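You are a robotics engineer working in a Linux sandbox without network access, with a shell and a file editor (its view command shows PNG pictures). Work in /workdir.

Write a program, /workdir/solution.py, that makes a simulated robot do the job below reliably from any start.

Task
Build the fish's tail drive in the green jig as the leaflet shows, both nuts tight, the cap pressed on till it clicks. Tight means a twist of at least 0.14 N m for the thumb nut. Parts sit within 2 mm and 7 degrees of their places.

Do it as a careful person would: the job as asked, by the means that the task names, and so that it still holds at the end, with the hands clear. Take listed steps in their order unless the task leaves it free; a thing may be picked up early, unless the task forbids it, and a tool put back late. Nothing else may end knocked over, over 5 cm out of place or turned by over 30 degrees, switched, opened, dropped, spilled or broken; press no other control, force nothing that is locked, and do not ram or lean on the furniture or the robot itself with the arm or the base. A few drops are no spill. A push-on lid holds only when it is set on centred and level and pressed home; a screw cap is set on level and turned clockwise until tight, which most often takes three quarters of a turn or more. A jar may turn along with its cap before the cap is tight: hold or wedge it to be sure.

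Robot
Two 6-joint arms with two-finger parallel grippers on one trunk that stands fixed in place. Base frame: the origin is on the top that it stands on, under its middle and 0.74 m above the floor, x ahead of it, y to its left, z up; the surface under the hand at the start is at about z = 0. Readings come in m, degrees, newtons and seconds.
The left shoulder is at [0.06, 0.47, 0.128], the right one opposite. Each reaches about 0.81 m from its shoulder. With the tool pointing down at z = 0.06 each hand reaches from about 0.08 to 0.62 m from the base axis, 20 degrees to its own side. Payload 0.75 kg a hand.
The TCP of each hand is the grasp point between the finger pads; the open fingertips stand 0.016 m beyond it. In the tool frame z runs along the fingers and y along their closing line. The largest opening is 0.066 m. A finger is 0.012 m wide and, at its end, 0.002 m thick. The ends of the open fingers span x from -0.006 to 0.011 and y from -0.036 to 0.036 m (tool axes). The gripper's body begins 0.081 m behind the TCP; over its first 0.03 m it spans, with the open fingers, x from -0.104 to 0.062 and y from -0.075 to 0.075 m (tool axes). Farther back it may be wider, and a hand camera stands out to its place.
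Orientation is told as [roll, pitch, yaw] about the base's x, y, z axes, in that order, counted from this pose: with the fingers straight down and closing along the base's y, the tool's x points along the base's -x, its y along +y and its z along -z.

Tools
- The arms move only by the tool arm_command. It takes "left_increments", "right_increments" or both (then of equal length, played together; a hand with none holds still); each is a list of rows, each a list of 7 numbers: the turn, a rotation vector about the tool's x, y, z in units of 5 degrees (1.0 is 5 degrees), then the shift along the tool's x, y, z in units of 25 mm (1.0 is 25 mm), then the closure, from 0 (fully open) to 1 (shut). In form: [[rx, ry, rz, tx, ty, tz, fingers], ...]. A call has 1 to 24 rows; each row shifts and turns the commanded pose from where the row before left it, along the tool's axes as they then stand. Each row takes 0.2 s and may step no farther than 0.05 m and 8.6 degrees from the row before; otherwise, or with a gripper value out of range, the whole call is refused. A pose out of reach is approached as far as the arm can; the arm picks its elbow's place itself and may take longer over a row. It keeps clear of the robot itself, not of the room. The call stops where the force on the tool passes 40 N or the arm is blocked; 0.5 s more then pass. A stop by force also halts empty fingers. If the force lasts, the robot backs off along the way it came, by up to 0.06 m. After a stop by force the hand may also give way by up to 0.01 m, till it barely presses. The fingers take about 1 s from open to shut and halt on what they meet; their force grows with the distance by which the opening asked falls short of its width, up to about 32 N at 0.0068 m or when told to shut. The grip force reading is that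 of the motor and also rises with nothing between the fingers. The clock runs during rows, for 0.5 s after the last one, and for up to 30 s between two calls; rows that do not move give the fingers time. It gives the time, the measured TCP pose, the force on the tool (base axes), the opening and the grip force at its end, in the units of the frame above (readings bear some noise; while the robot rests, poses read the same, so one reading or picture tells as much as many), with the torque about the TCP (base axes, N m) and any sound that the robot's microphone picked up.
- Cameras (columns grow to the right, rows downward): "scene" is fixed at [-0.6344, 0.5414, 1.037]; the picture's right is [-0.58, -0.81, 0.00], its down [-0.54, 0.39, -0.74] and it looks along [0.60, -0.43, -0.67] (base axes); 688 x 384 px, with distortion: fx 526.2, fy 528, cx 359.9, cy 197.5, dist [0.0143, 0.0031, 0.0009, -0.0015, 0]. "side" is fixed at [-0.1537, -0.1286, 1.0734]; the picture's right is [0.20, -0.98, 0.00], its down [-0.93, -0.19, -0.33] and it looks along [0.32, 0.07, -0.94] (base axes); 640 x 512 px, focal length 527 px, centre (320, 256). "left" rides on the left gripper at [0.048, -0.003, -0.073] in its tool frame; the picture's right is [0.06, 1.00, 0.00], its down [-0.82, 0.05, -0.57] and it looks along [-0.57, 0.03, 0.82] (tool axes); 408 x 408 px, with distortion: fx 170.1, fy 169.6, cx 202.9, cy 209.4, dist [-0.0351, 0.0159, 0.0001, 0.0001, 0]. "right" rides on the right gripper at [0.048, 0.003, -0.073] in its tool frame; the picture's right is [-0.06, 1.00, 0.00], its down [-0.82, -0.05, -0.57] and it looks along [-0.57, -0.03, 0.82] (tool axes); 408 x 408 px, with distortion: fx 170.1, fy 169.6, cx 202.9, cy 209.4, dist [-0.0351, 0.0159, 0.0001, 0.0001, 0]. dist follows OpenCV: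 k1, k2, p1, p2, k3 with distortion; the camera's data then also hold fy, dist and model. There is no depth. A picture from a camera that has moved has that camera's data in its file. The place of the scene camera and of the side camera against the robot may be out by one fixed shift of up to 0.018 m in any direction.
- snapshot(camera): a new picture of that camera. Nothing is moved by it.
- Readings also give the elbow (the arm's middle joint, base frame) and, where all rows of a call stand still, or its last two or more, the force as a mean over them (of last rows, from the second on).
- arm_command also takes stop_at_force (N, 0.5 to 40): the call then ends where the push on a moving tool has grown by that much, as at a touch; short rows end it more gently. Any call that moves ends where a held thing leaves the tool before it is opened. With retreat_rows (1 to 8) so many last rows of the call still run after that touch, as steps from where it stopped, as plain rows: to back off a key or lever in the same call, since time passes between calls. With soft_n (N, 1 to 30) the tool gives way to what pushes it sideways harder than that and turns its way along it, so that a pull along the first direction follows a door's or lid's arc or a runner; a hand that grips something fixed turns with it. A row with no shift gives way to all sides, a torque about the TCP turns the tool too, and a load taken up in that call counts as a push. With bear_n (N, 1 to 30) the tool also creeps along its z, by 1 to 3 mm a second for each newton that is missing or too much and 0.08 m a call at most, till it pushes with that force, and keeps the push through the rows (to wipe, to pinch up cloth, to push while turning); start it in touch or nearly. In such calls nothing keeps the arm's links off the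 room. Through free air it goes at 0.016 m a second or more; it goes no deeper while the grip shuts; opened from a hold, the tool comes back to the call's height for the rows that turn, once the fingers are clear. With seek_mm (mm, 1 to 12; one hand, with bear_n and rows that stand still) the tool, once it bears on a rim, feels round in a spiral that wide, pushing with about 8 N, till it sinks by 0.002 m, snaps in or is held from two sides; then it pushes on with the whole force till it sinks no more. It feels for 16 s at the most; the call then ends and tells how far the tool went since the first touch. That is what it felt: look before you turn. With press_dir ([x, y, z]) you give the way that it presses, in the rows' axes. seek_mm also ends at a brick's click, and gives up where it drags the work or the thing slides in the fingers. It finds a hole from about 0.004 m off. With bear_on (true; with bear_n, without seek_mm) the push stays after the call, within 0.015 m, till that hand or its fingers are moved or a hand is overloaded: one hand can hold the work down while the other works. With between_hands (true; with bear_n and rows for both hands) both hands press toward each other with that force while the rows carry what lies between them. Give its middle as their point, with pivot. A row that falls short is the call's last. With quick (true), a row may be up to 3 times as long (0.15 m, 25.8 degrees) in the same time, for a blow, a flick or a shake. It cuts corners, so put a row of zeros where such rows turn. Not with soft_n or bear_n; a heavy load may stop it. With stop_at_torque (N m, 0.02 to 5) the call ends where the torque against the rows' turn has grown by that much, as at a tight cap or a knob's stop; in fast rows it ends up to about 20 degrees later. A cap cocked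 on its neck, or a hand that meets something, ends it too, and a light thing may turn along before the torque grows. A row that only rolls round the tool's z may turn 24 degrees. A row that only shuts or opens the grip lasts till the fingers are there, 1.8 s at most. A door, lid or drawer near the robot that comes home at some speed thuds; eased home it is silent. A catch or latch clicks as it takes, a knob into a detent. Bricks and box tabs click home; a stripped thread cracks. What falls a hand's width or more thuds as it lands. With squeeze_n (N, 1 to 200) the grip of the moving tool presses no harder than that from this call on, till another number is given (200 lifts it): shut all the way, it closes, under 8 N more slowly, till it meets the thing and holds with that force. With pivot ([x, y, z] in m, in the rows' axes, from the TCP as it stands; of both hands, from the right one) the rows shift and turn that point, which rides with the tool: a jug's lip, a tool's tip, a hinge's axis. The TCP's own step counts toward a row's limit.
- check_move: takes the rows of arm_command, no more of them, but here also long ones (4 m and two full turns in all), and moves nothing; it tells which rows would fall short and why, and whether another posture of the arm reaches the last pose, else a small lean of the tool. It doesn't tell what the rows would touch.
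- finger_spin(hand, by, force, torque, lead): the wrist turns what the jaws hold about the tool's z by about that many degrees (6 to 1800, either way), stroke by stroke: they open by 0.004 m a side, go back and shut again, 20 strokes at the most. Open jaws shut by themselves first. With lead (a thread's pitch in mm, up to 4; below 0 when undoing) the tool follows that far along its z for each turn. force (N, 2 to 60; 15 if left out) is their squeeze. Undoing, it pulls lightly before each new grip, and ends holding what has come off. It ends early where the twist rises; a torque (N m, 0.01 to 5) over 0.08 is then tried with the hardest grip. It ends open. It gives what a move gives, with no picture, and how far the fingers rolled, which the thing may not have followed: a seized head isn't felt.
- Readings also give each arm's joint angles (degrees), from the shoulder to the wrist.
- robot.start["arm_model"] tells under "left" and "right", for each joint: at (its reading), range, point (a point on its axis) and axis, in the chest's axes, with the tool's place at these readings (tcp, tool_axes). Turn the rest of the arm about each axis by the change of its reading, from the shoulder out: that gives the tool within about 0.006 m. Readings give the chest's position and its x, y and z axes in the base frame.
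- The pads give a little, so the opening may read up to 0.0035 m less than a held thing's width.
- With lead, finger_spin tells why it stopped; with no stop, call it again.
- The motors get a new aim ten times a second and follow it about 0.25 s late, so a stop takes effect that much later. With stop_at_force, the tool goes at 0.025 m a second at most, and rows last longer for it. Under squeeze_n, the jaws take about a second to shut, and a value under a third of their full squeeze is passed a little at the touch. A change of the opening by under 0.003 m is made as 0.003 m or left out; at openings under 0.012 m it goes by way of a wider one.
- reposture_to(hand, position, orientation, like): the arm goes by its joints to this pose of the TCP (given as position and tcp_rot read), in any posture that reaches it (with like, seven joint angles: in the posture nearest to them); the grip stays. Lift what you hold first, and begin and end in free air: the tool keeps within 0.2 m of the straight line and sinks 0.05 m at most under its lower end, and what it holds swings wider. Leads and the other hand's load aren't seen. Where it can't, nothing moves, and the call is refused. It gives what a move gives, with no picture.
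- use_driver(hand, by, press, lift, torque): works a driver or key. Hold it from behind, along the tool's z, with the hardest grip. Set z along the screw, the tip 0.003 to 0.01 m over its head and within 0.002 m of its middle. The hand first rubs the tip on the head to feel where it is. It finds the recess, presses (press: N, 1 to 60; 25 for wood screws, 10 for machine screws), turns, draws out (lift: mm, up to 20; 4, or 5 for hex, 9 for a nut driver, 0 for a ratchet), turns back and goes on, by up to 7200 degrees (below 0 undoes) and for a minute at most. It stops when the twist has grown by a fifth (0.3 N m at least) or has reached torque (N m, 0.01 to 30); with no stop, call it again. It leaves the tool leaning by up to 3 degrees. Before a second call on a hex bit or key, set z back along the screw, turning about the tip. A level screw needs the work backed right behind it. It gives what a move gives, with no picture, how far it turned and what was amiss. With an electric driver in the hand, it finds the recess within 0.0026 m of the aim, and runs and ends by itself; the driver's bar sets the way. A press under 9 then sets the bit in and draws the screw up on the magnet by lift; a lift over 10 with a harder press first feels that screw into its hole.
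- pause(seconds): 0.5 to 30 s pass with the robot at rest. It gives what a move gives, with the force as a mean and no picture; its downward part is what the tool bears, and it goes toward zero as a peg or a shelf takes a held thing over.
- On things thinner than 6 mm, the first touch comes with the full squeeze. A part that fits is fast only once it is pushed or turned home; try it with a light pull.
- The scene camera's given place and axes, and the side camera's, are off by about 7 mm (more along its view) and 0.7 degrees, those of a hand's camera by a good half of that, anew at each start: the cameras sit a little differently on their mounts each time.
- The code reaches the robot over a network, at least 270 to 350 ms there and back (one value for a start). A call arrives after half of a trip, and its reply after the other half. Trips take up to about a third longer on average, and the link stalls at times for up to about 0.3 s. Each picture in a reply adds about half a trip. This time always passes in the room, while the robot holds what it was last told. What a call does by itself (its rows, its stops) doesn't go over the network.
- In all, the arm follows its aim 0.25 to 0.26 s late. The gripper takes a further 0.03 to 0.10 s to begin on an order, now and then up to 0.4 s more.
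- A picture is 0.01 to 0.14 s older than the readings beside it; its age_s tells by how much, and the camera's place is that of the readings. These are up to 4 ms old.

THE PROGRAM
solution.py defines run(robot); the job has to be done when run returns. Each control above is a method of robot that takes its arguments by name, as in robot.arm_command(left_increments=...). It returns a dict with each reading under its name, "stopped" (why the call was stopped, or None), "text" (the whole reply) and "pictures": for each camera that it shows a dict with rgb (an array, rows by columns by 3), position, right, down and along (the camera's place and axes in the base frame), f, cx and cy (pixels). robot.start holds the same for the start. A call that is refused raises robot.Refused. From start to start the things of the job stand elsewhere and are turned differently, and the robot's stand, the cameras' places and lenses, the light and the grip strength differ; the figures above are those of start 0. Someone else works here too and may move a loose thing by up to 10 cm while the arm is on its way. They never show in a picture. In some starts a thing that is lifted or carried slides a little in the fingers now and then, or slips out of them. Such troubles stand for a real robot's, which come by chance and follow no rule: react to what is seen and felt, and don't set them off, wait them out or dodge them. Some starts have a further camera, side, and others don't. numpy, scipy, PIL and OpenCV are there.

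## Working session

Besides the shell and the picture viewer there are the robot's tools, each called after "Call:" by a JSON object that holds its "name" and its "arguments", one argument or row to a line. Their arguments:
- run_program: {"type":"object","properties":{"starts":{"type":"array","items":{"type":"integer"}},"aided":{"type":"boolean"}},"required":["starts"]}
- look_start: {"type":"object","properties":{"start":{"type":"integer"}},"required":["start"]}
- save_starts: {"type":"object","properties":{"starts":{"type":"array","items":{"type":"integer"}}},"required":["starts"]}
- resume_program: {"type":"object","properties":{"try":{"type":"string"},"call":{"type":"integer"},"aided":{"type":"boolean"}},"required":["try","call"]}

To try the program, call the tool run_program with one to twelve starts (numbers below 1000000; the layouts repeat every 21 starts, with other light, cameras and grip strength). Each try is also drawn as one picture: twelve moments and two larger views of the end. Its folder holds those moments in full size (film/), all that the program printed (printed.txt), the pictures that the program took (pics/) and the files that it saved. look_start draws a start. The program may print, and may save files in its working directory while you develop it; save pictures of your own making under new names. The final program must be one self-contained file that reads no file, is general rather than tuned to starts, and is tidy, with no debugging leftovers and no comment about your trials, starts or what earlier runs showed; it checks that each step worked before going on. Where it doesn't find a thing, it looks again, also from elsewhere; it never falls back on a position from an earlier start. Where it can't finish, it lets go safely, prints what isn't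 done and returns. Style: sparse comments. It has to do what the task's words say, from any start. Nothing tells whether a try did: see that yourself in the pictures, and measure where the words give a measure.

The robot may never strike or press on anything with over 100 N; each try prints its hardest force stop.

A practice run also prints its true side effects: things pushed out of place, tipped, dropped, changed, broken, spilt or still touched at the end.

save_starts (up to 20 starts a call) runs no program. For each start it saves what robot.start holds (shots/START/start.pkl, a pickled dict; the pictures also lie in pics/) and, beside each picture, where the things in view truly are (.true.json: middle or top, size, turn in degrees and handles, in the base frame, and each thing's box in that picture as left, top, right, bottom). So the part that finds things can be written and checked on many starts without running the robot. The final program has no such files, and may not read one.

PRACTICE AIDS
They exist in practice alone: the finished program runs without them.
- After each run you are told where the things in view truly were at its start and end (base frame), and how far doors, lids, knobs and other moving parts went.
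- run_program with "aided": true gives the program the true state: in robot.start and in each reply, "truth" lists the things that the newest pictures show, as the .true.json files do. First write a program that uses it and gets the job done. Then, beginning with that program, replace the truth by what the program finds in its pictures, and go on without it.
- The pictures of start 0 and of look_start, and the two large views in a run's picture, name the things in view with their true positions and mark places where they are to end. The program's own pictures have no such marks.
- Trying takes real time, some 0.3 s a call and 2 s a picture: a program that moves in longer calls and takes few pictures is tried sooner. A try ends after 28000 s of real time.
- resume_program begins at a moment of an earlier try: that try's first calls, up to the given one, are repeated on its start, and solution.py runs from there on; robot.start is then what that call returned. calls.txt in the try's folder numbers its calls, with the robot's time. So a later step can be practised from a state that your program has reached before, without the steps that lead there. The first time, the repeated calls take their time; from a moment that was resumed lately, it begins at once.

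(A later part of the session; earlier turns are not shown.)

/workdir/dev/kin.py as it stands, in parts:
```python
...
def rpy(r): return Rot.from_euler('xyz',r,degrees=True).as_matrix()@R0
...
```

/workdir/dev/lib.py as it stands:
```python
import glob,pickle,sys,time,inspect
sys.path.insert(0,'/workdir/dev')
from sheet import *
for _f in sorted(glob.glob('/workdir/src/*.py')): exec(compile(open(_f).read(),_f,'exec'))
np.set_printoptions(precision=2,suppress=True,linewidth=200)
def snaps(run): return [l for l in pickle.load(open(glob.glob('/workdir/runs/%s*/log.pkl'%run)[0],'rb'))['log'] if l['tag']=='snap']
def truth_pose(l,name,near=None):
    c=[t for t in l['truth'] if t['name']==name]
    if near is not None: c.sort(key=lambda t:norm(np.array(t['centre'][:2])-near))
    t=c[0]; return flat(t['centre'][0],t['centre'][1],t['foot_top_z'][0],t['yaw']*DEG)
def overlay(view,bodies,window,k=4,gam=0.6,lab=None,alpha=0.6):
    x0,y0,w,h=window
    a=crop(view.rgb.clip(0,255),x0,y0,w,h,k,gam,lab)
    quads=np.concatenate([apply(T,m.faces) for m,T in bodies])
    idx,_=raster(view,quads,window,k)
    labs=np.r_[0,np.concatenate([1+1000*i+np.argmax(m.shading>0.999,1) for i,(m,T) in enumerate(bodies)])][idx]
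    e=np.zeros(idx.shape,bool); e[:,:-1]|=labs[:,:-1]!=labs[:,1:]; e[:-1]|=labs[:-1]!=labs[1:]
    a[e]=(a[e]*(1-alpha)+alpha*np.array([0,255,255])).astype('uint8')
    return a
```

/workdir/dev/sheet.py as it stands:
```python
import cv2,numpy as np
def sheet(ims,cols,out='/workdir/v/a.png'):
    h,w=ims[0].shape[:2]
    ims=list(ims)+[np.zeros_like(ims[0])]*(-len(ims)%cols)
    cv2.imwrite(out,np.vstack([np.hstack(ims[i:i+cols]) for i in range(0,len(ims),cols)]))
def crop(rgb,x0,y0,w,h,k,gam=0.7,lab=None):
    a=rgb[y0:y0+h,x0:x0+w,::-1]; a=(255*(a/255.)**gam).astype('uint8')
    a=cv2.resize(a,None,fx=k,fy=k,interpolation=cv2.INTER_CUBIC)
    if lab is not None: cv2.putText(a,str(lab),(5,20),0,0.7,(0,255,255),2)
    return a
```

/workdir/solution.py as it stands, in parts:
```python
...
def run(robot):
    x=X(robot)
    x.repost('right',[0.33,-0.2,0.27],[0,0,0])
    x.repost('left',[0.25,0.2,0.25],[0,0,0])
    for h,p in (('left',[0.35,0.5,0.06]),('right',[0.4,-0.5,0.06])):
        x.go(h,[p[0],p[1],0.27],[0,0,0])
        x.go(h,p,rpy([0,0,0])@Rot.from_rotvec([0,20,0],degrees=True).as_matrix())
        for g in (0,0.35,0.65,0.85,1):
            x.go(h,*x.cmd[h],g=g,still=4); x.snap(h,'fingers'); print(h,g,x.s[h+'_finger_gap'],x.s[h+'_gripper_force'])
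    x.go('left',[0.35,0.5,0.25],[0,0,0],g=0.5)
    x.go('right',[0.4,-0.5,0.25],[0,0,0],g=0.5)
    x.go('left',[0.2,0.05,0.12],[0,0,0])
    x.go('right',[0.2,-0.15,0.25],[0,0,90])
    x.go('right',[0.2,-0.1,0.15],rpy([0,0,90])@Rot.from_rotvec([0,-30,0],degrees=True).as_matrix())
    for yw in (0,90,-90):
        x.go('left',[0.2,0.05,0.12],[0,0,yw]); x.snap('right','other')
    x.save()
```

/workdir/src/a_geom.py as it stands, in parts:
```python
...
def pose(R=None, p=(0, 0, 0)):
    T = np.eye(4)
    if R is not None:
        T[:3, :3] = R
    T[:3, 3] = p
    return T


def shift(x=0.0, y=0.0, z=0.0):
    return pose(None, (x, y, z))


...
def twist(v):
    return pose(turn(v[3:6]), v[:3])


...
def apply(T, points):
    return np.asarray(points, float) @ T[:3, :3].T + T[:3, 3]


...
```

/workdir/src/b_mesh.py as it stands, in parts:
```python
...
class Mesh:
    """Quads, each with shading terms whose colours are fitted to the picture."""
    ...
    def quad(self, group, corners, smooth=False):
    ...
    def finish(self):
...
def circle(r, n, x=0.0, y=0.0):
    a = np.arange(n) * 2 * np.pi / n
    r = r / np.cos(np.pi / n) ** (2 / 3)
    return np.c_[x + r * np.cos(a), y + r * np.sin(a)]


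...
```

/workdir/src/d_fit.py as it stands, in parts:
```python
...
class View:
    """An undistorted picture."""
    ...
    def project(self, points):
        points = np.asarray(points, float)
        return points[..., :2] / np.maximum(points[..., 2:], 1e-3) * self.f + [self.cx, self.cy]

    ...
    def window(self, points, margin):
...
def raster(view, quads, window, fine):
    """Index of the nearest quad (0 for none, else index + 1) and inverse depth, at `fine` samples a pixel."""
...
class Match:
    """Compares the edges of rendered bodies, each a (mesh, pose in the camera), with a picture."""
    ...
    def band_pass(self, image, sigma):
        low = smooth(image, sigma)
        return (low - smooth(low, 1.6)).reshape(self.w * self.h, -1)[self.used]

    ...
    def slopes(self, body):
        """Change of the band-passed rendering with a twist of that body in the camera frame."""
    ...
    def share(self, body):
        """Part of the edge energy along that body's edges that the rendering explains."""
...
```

View /workdir/v/a.png

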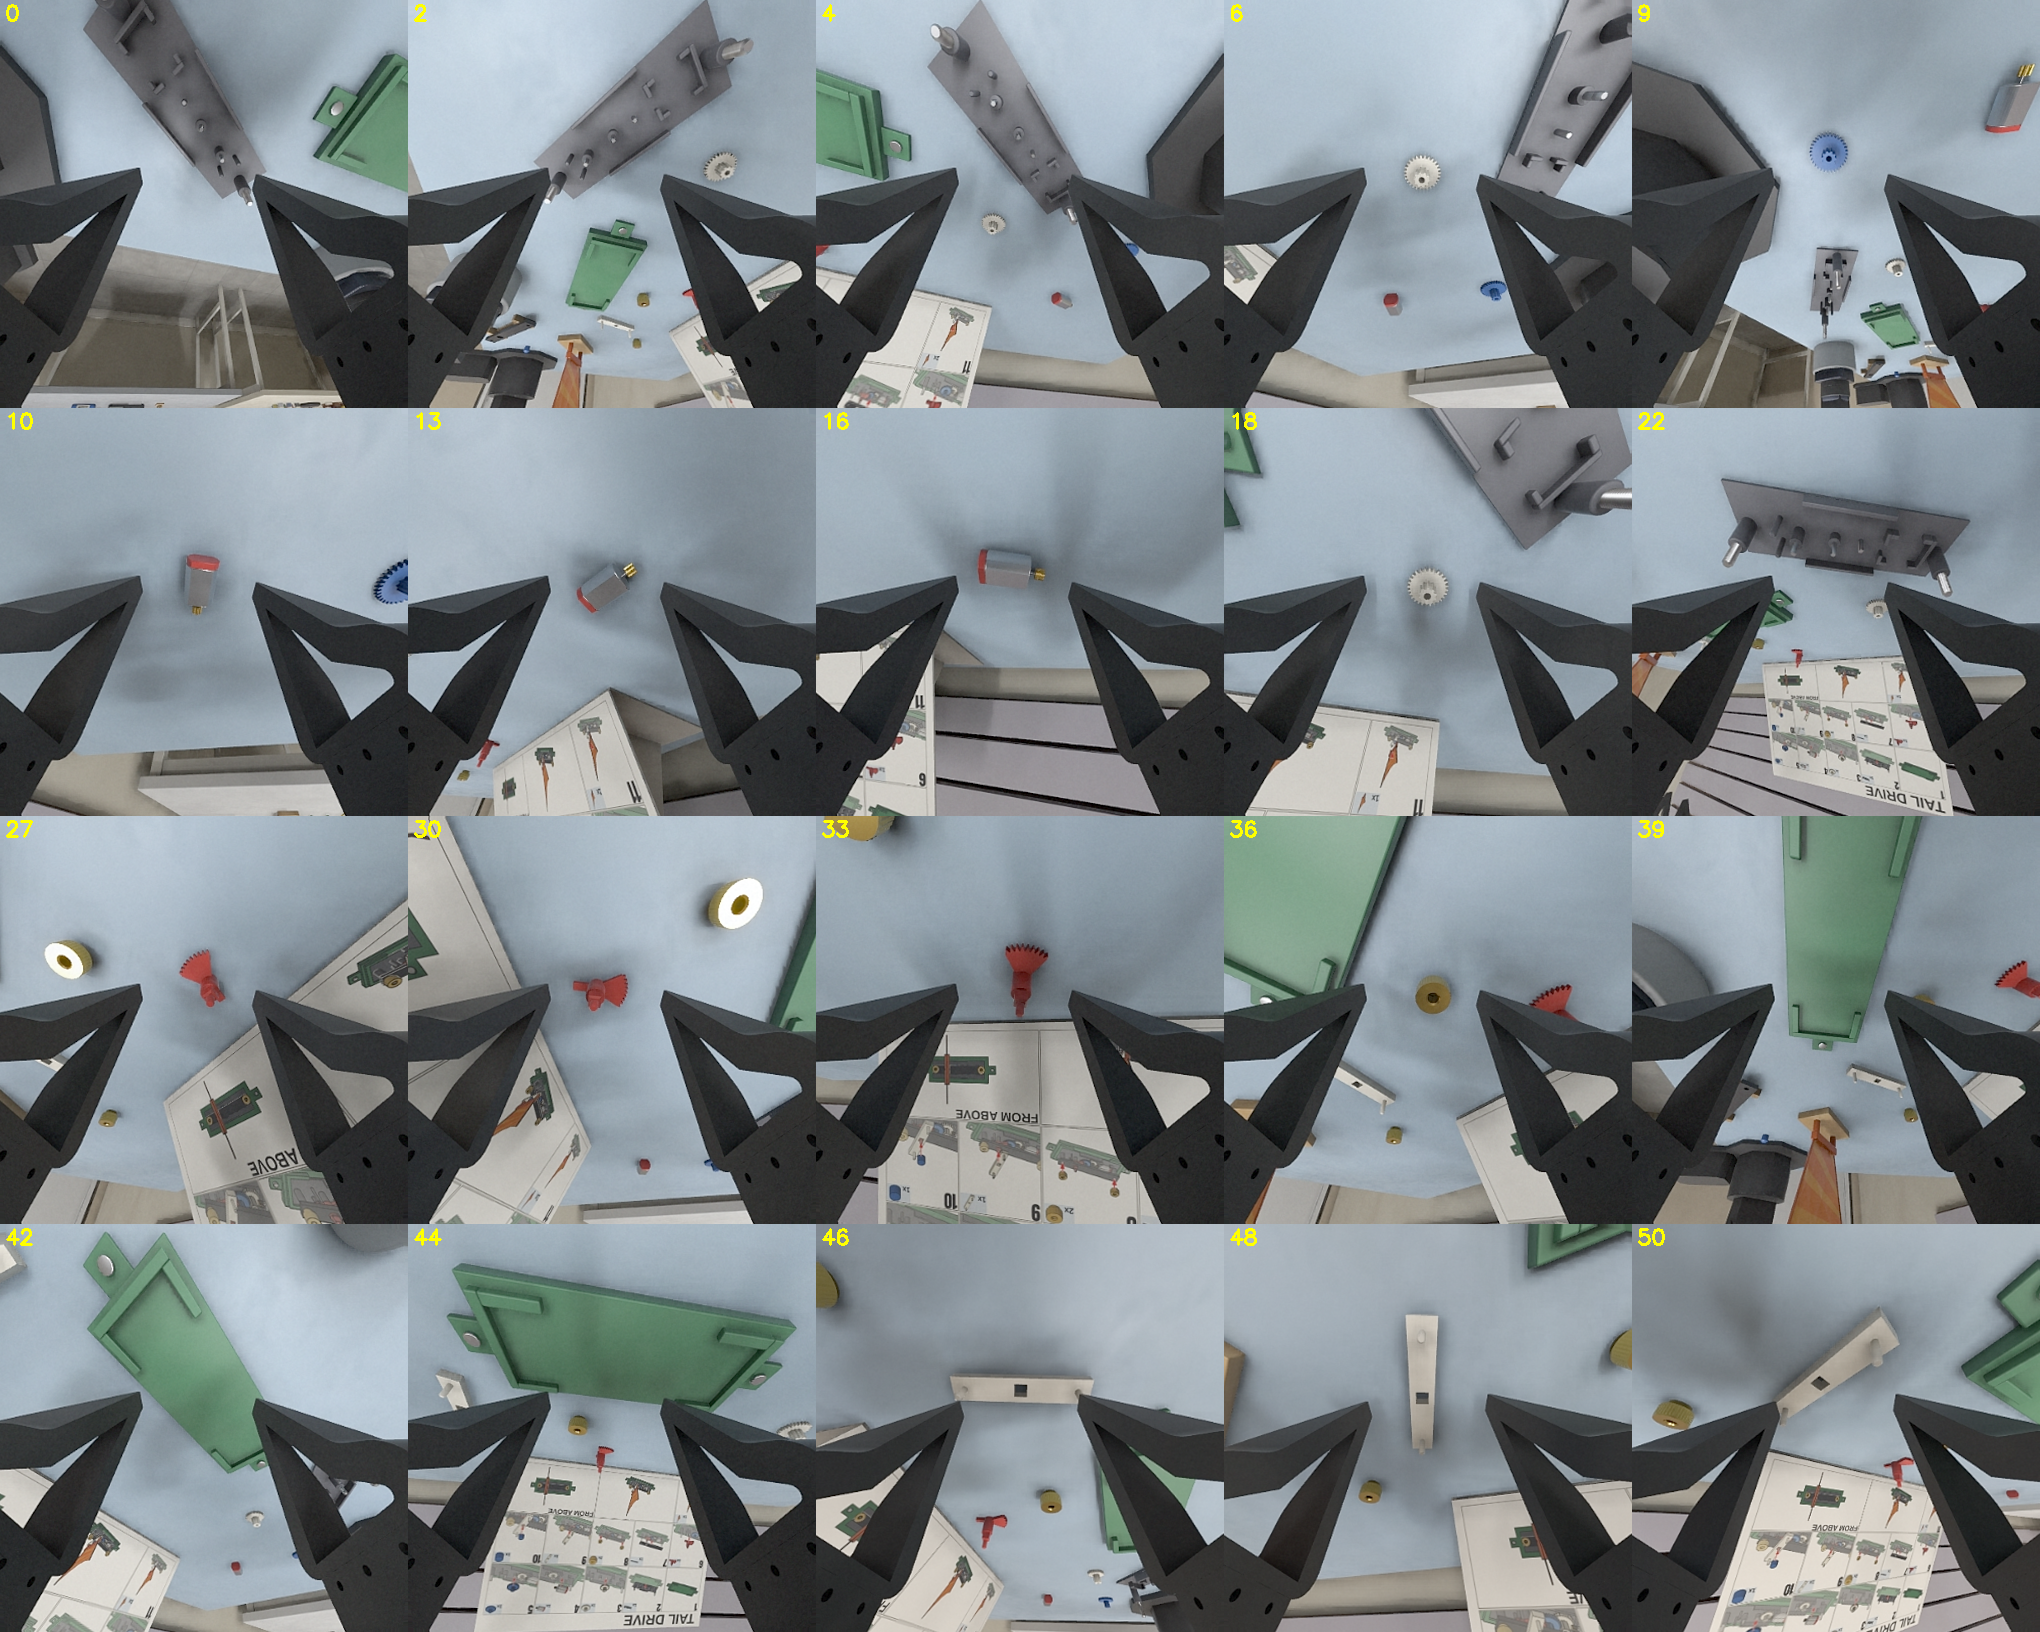

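```bash
cd /workdir; cat > dev/t3.py <<'E'
exec(open('/workdir/dev/lib.py').read())
S=snaps('007')
ims=[crop(View(S[i]['pic']).rgb.clip(0,255),0,0,408,260,2.4,0.7,i) for i in (30,32,33,34)]
sheet(ims,2)
for i in range(29,36): print(i,S[i]['s']['left_position'],S[i]['s']['left_tcp_rot'])
E
python dev/t3.py
```

```text
29 [0.1707, 0.0413, 0.0779] [0.0, 0.3, -90.3]
30 [0.1696, 0.0422, 0.0749] [0.4, 0.6, -45.3]
31 [0.1692, 0.042, 0.0741] [0.6, 0.2, -0.8]
32 [0.1692, 0.042, 0.0736] [0.6, -0.3, 44.6]
33 [0.1688, 0.0438, 0.0737] [1.1, -25.1, 44.2]
34 [0.1692, 0.0433, 0.0672] [1.6, -24.8, -0.5]
35 [0.1686, 0.0432, 0.0678] [0.4, -23.5, -60.5]
```

View /workdir/v/a.png

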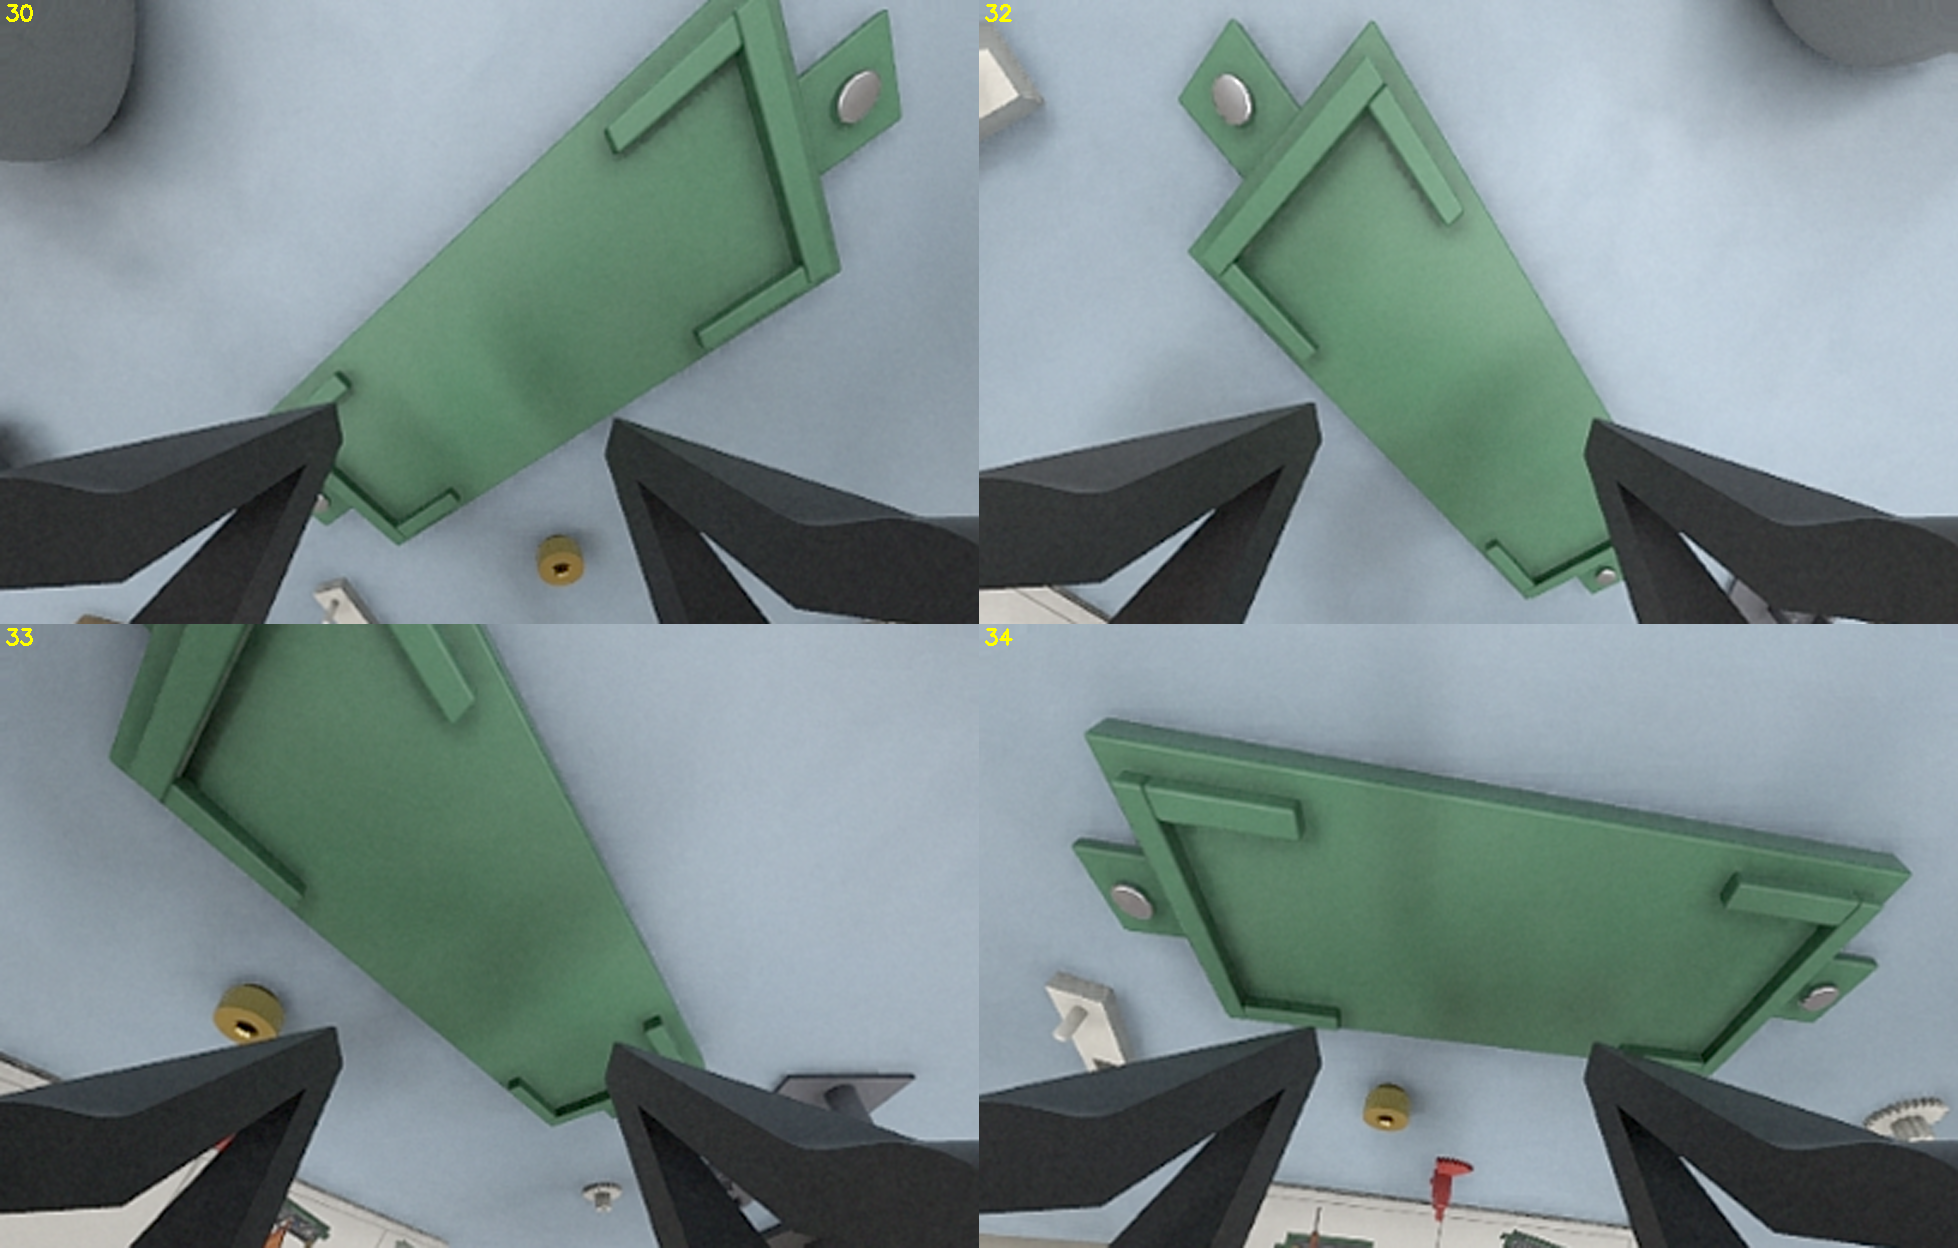

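```bash
cd /workdir; cat > dev/t3.py <<'E'
exec(open('/workdir/dev/lib.py').read())
S=snaps('009')
def grid(a,x0,y0,k,step=20):
    for x in range(-(-x0//step)*step,x0+int(a.shape[1]/k),step):
        X=int((x-x0+.5)*k); cv2.line(a,(X,0),(X,8),(0,255,255)); cv2.putText(a,str(x),(X-12,20),0,0.4,(0,255,255))
        for y in range(-(-y0//step)*step,y0+int(a.shape[0]/k),step):
            Y=int((y-y0+.5)*k); cv2.circle(a,(X,Y),1,(0,255,255),-1)
    for y in range(-(-y0//step)*step,y0+int(a.shape[0]/k),step):
        Y=int((y-y0+.5)*k); cv2.putText(a,str(y),(2,Y+4),0,0.4,(0,255,255))
    return a
ims=[grid(crop(View(S[i]['pic']).rgb.clip(0,255),0,148,408,260,2.4,0.5),0,148,2.4) for i in (0,1,2,4)]
sheet(ims,2)
for l in S: print(l['h'],l['s'][l['h']+'_finger_gap'])
E
python dev/t3.py; cat >> dev/sheet.py <<'E'
def grid(a,x0,y0,k,step=20):
    for x in range(-(-x0//step)*step,x0+int(a.shape[1]/k),step):
        X=int((x-x0+.5)*k); cv2.line(a,(X,0),(X,8),(0,255,255)); cv2.putText(a,str(x),(X-12,20),0,0.4,(0,255,255))
        for y in range(-(-y0//step)*step,y0+int(a.shape[0]/k),step):
            Y=int((y-y0+.5)*k); cv2.circle(a,(X,Y),1,(0,255,255),-1)
    for y in range(-(-y0//step)*step,y0+int(a.shape[0]/k),step):
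        Y=int((y-y0+.5)*k); cv2.putText(a,str(y),(2,Y+4),0,0.4,(0,255,255))
    return a
E
```

```text
left 0.066
left 0.043
left 0.023
left 0.0101
left 0.0
right 0.066
right 0.043
right 0.023
right 0.0101
right 0.0
right 0.0331
right 0.0331
right 0.0331
```

View /workdir/v/a.png

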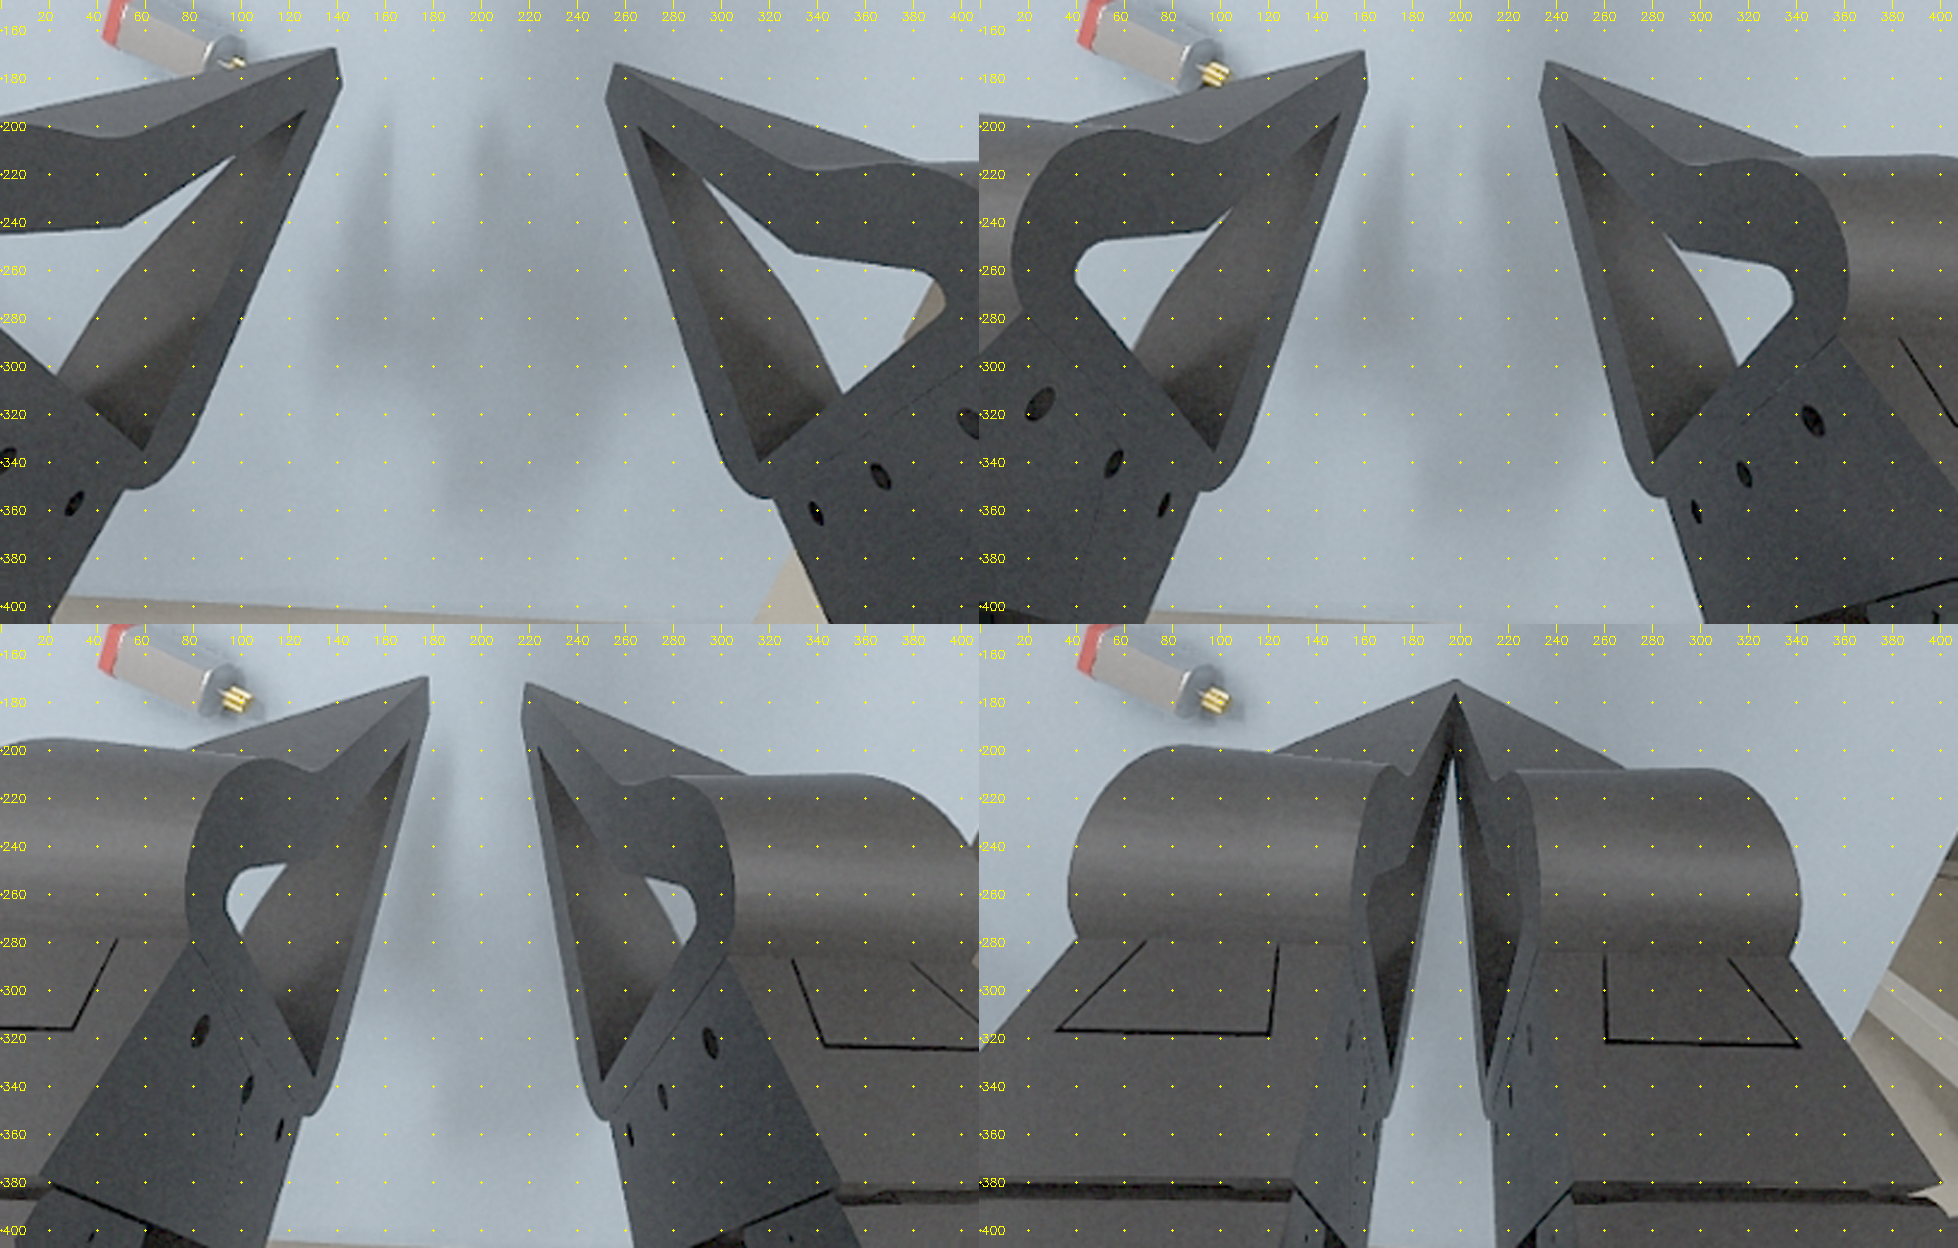

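```bash
cd /workdir; cat > dev/t3.py <<'E'
exec(open('/workdir/dev/lib.py').read())
from kin import rpy
from scipy.optimize import least_squares
S=snaps('009')
for i in (0,5):
    l=S[i]; v=View(l['pic']); h=l['h']
    M=inv(pose(rpy(l['s'][h+'_tcp_rot']),l['s'][h+'_position']))@v.given
    print(np.round(M,4).tolist())
l=S[0]; v=View(l['pic']); h='left'
M=inv(pose(rpy(l['s'][h+'_tcp_rot']),l['s'][h+'_position']))@v.given
def P(X,Y,q):  # sheet pixel -> picture
    return ((X-(979 if q in(1,3) else 0))/2.4-.5,(Y-(624 if q>1 else 0))/2.4-.5+148)
G=[66,43,23,0]
pts={'tip top':[(-1,0,335,47),(1,0,615,62),(-1,1,1364,49),(1,1,1547,60),(-1,2,428,675),(1,2,526,681),(1,3,1456,678)],
'tip low':[(-1,0,343,85),(1,0,605,99),(-1,1,1368,87),(1,1,1539,97),(-1,2,430,712),(1,2,521,718)],
'apex':[(-1,0,306,110),(1,0,638,126),(-1,1,1340,113),(1,1,1564,122),(-1,2,410,738),(1,2,539,746)],
'bend':[(-1,0,125,138),(1,0,805,170),(-1,1,1205,144),(1,1,1688,165),(-1,2,317,772),(1,2,628,785),(-1,3,1409,777),(1,3,1494,783)],
'holebend':[(-1,0,123,226),(1,0,795,252),(-1,1,1205,229),(1,1,1680,248)],
'holebot':[(-1,0,146,451),(1,0,759,462),(-1,1,1215,453),(1,1,1656,461),(-1,2,314,1078),(1,2,602,1083)],
'junction':[(-1,0,125,490),(1,0,773,498),(-1,1,1199,491),(1,1,1665,497),(-1,2,302,1116),(1,2,609,1120),(-1,3,1383,1119),(1,3,1492,1120)],
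'basefront':[(-1,1,1031,326),(1,1,1838,337),(-1,2,194,947),(1,2,726,957),(-1,3,1352,945),(1,3,1540,955)],
'outer basefront':[(-1,3,1078,937),(1,3,1790,957)],
'edge end':[(-1,1,1078,123),(1,1,1805,155),(-1,2,190,748),(1,2,748,774),(-1,3,1272,752),(1,3,1628,768)],
'carriage':[(-1,2,52,1185),(1,2,833,1188),(-1,3,1293,1187),(1,3,1574,1186)],
'screw1':[(-1,0,75,503),(1,0,817,513),(-1,1,1164,504),(1,1,1696,511),(-1,2,280,1129),(1,2,630,1135)],
'screw2':[(1,0,880,476),(-1,1,1114,463),(1,1,1744,473),(-1,2,247,1089),(1,2,662,1097)],
}
names=list(pts)
def res(x):
    C=inv(M@twist(x[:6])); r=[]
    for i,n in enumerate(names):
        p=x[6+3*i:9+3*i]
        for s,q,X,Y in pts[n]:
            r+=list(v.project(apply(C,np.array([p[0],s*(p[1]+G[q]/2),p[2]])*MM))-P(X,Y,q))
    return np.r_[r,x[:3]/0.004,x[3:6]/0.007]
x0=np.r_[np.zeros(6),np.tile([5,0,-10.],len(names))]
o=least_squares(res,x0,x_scale=np.r_[[.001]*3,[.01]*3,np.ones(len(x0)-6)])
print(o.x[:3]*1000,o.x[3:6]/DEG,np.abs(o.fun).max())
for i,n in enumerate(names): print(n,o.x[6+3*i:9+3*i])
C=M@twist(o.x[:6]); print(C[:3,3])
tip=o.x[6:9]; j=o.x[6+18:9+18]
a=(j[1]-tip[1])/(tip[2]-j[2]); print('slope',a)
def onplane(s,q,X,Y,t=0):
    d=C[:3,:3]@v.ray(*P(X,Y,q)); c=C[:3,3]*1000
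    # s*y = G/2+tip_y+a*(tipz-z)+t
    k=(G[q]/2+tip[1]+t+a*(tip[2]-c[2])-s*c[1])/(s*d[1]+a*d[2]); p=c+k*d; return p[[0,2]]
print('front',[onplane(-1,1,X,Y) for X,Y in ((1364,49),(1290,95),(1205,144),(1165,137),(1125,129),(1080,138),(1040,170),(1017,215),(1012,260),(1020,305),(1031,326))])
print('back',[onplane(-1,0,X,Y) for X,Y in ((343,85),(270,250),(195,430),(170,470),(150,487),(125,490),(52,622))])
print('hole',[onplane(-1,1,X,Y) for X,Y in ((1340,113),(1205,229),(1110,240),(1085,250),(1074,275),(1085,298),(1215,453))])
E
python dev/t3.py
```

```text
[[0.0612, -0.8169, -0.5735, 0.0482], [0.9981, 0.0491, 0.0366, -0.0033], [-0.0017, -0.5747, 0.8184, -0.0738], [0.0, 0.0, 0.0, 1.0]]
[[-0.0577, -0.8176, -0.5729, 0.0482], [0.9983, -0.0481, -0.0319, 0.0018], [-0.0014, -0.5738, 0.819, -0.0732], [0.0, 0.0, 0.0, 1.0]]
[3.18 0.16 0.12] [-0.01  0.04  0.28] 3.7285953295016157
tip top [11.11 -0.03 17.47]
tip low [ 0.8  -0.02 18.47]
apex [3.71 2.2  0.77]
bend [ 21.41   5.22 -36.92]
holebend [ 12.     6.3  -40.73]
holebot [-16.5    7.63 -52.92]
junction [-15.58   6.98 -57.11]
basefront [ 21.54   6.69 -57.7 ]
outer basefront [ 16.84  29.46 -54.39]
edge end [ 21.95  20.73 -34.26]
carriage [ 21.69   6.48 -69.32]
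screw1 [-10.09   7.73 -59.71]
screw2 [  1.53   7.96 -59.68]
[ 0.05 -0.   -0.07]
slope 0.09403365945352131
front [array([11.35, 17.15]), array([ 17.92, -18.57]), array([ 21.79, -37.42]), array([ 25.47, -41.65]), array([ 28.4 , -44.89]), array([ 29.82, -48.4 ]), array([ 29.42, -51.76]), array([ 27.7 , -54.32]), array([ 25.31, -56.03]), array([ 22.25, -57.27]), array([ 20.33, -57.61])]
back [array([ 1.01, 18.14]), array([-12.75, -22.58]), array([-22.65, -48.17]), array([-22.4 , -53.08]), array([-20.31, -55.51]), array([-15.89, -57.01]), array([-17.87, -67.2 ])]
hole [array([ 4.83, -1.29]), array([ 13.28, -41.72]), array([ 21.09, -50.45]), array([ 22.02, -52.33]), array([ 21.  , -53.87]), array([ 18.64, -54.22]), array([-14.35, -53.6 ])]
```

```bash
cd /workdir; cat > dev/shape.py <<'E'
# offline fit of mesh dimensions; shots: dict(view, bodies(meshes,x)->[(mesh,T)], x, sigma, window or framed)
def defaults(f): return {k:v.default for k,v in inspect.signature(f).parameters.items()}
def win(s,meshes,scale):
    if 'window' in s: return s['window']
    b=s['bodies'](meshes,s['x'])
    return s['view'].window(np.concatenate([apply(b[i][1],b[i][0].points) for i in s.get('framed',(0,))]),5*scale+2)
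def pose_J(m,s,meshes):
    x=s['x']; placed=[T for _,T in s['bodies'](meshes,x)]
    moved=[[T for _,T in s['bodies'](meshes,x+1e-6*e)] for e in np.eye(len(x))]
    J=np.zeros((3*len(m.used),len(x)),np.float32)
    for body,T in enumerate(placed):
        D=np.array([mm[body]@inv(T)-np.eye(4) for mm in moved])/1e-6
        chain=np.stack([D[:,0,3],D[:,1,3],D[:,2,3],D[:,2,1],D[:,0,2],D[:,1,0]])
        if np.abs(chain).max()>1e-4: J+=m.slopes(body)@chain.astype(np.float32)
    return J
def shape_fit(build,p,free,shots,scale=1,rounds=4,d=0.2,sig=1.5,fine=4,verbose=True):
    p=dict(p); p0=dict(p); n=len(free)
    for it in range(rounds):
        meshes=build(**p)
        alt=[[build(**{**p,k:p[k]+sg*d*scale}) for sg in (1,-1)] for k in free]
        H=np.eye(n)/sig**2; g=-np.array([p[k]-p0[k] for k in free])/sig**2; back=[]
        for s in shots:
            w=win(s,meshes,scale); m=Match(s['view'],s['bodies'](meshes,s['x']),w,scale,fine); s['m']=m
            Jx=pose_J(m,s,meshes); Js=np.zeros((len(Jx),n),np.float32); idx=m.index
            for j,pair in enumerate(alt):
                ims=[]
                for mm in pair:
                    quads=np.concatenate([apply(T,me.faces) for me,T in s['bodies'](mm,s['x'])])
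                    if len(quads)!=len(m.owner)-1: ims=None; print('count',free[j]); break
                    ix,_=raster(s['view'],quads,m.window,fine/scale+1e-9); ims.append(ix)
                if ims is None: continue
                yy,xx=np.nonzero(ims[0]!=ims[1]); dc=m.colours[ims[0][yy,xx]]-m.colours[ims[1][yy,xx]]
                im=np.zeros((m.h*m.w,3),np.float32); np.add.at(im,yy//fine*m.w+xx//fine,dc/fine**2)
                Js[:,j]=m.band_pass(im.reshape(m.h,m.w,3),m.sigma).ravel()/(2*d*scale)
            W=np.repeat(m.weight,3)/(m.noise**2*40); e=m.error.ravel()
            pr=np.asarray(s['sigma'],float)**-2
            A=(Jx.T*W)@Jx+np.diag(pr); B=(Jx.T*W)@Js; a=(Jx.T*W)@e-pr*s['x']
            Ai=np.linalg.inv(A)
            H+=(Js.T*W)@Js-B.T@Ai@B; g+=(Js.T*W)@e-B.T@Ai@a; back.append((Ai,a,B))
        dp=np.linalg.solve(H,g) if n else np.zeros(0)
        for j,k in enumerate(free): p[k]+=1.2*dp[j]
        for s,(Ai,a,B) in zip(shots,back): s['x']=s['x']+1.2*Ai@(a-B@dp)
        if verbose: print(it,'step %.2f'%(np.abs(dp).max() if n else 0),'share',np.array([s['m'].share(0) for s in shots]),flush=True)
    if n and verbose:
        sd=np.sqrt(np.diag(np.linalg.inv(H))); print(', '.join('%s=%.2f(%.2f)'%(k,p[k],sd[j]) for j,k in enumerate(free)))
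    return p
def show(build,p,shots,k=4,cols=3,size=None,both=False,gam=0.6):
    meshes=build(**p); ims=[]
    for i,s in enumerate(shots):
        w=win(s,meshes,1); b=s['bodies'](meshes,s['x'])
        if size: w=(int(np.clip(w[0]+w[2]//2-size[0]//2,0,408-size[0])),int(np.clip(w[1]+w[3]//2-size[1]//2,0,408-size[1])),*size)
        if both: ims.append(crop(s['view'].rgb.clip(0,255),*w,k,gam,i))
        ims.append(overlay(s['view'],b,w,k,gam,i,0.5))
    sheet(ims,cols)
E
cat > dev/t4.py <<'E'
exec(open('/workdir/dev/lib.py').read()); exec(open('/workdir/dev/shape.py').read())
from kin import rpy
def finger(side,p):
    Z=[p['z0'],p['z1'],-41.5,-45,-48.5,-52,-55,p['z7'],-82]
    loops=[]
    for i,z in enumerate(Z):
        zb=p['zb'] if i==0 else z
        yi=p['y0']+p['a']/70*(16-z); yo=p['o%d'%i]; f=p['f%d'%i]; b=p['b%d'%i]
        loop=np.array([(f,yi,z),(f,yo,z),(b,yo,zb),(b,yi,zb)])*[1,side,1]
        loops.append(loop[::side])
    m=Mesh(); loops=loops[::-1]
    for i,(lo,up) in enumerate(zip(loops,loops[1:])):
        for k in range(4):
            inner=(k==3 if side>0 else k==3)
            m.quad('in' if inner else 'f%d%d'%(i,k),[lo[k],lo[(k+1)%4],up[(k+1)%4],up[k]])
    m.lid('tip',loops[-1])
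    return m.finish()
p=dict(z0=17.3,zb=18.3,z1=-37,z7=-57.5,y0=0.1,a=6.6)
for i,(f,b,o) in enumerate([(11.2,.9,1.5),(21.5,-18.3,21.5),(25.3,-20,23),(28.4,-21.4,24.5),(29.8,-22.6,26),(29.3,-22.5,27.5),(27,-20.8,28.5),(21.6,-16,29.5),(21.7,-21,30)]):
    p['f%d'%i]=f;p['b%d'%i]=b;p['o%d'%i]=o
build=lambda **p:[finger(1,p),finger(-1,p)]
if __name__=='__main__':
  S=snaps('009'); shots=[]
  for l in S[:5]:
    v=View(l['pic']); h=l['h']; M=inv(pose(rpy(l['s'][h+'_tcp_rot']),l['s'][h+'_position']))@v.given; g=l['s'][h+'_finger_gap']
    M=M@twist([.00318,.00016,.00012,0,0,.28*DEG])
    shots.append(dict(view=v,x=np.zeros(6),sigma=[.00002]*3+[.0002]*3,window=(0,150,408,258),bodies=lambda m,x,M=M,g=g:[(m[0],inv(M@twist(x))@shift(y=g/2)),(m[1],inv(M@twist(x))@shift(y=-g/2))]))
  p=shape_fit(build,p,list(p),shots,2,3,d=0.1)
  p=shape_fit(build,p,list(p),shots,1,3,d=0.1,fine=3)
  pickle.dump(p,open('/workdir/dev/finger.pkl','wb'))
  show(build,p,[shots[i] for i in (0,1,2,4)],2,2)
E
time python dev/t4.py
```

```text
0 step 1.62 share [0.47 0.36 0.31 0.24 0.05]
1 step 1.36 share [0.66 0.56 0.49 0.37 0.12]
2 step 0.70 share [0.67 0.66 0.61 0.48 0.09]
z0=17.64(0.10), zb=18.45(0.18), z1=-37.48(0.11), z7=-57.38(0.06), y0=0.12(0.03), a=6.93(0.04), f0=10.93(0.06), b0=0.73(0.09), o0=1.72(0.15), f1=21.65(0.05), b1=-19.42(0.07), o1=25.43(0.13), f2=25.57(0.10), b2=-20.87(0.10), o2=23.00(1.50), f3=29.16(0.02), b3=-22.16(0.11), o3=25.73(0.21), f4=29.88(0.07), b4=-23.48(0.09), o4=24.73(0.20), f5=29.14(0.08), b5=-23.57(0.08), o5=27.60(0.14), f6=26.94(0.07), b6=-21.53(0.08), o6=28.65(0.10), f7=21.53(0.07), b7=-16.30(0.07), o7=29.67(0.10), f8=19.26(0.20), b8=-21.51(0.16), o8=30.96(0.59)
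0 step 0.40 share [0.66 0.62 0.55 0.45 0.01]
1 step 0.34 share [0.67 0.63 0.57 0.47 0.02]
2 step 0.18 share [0.66 0.63 0.57 0.48 0.01]
z0=17.80(0.05), zb=18.48(0.09), z1=-37.34(0.05), z7=-57.38(0.03), y0=0.12(0.01), a=7.00(0.02), f0=10.90(0.03), b0=0.72(0.04), o0=1.57(0.07), f1=21.48(0.02), b1=-19.48(0.03), o1=25.87(0.07), f2=25.62(0.05), b2=-20.98(0.05), o2=23.00(1.50), f3=29.23(0.01), b3=-22.24(0.06), o3=25.51(0.09), f4=29.75(0.04), b4=-23.64(0.05), o4=25.22(0.10), f5=29.10(0.04), b5=-23.69(0.05), o5=27.48(0.08), f6=26.82(0.04), b6=-21.67(0.05), o6=28.82(0.06), f7=21.57(0.03), b7=-16.46(0.04), o7=29.67(0.05), f8=18.16(0.08), b8=-21.68(0.08), o8=31.57(0.43)
real	0m15.706s
user	0m19.487s
sys	0m0.896s
```

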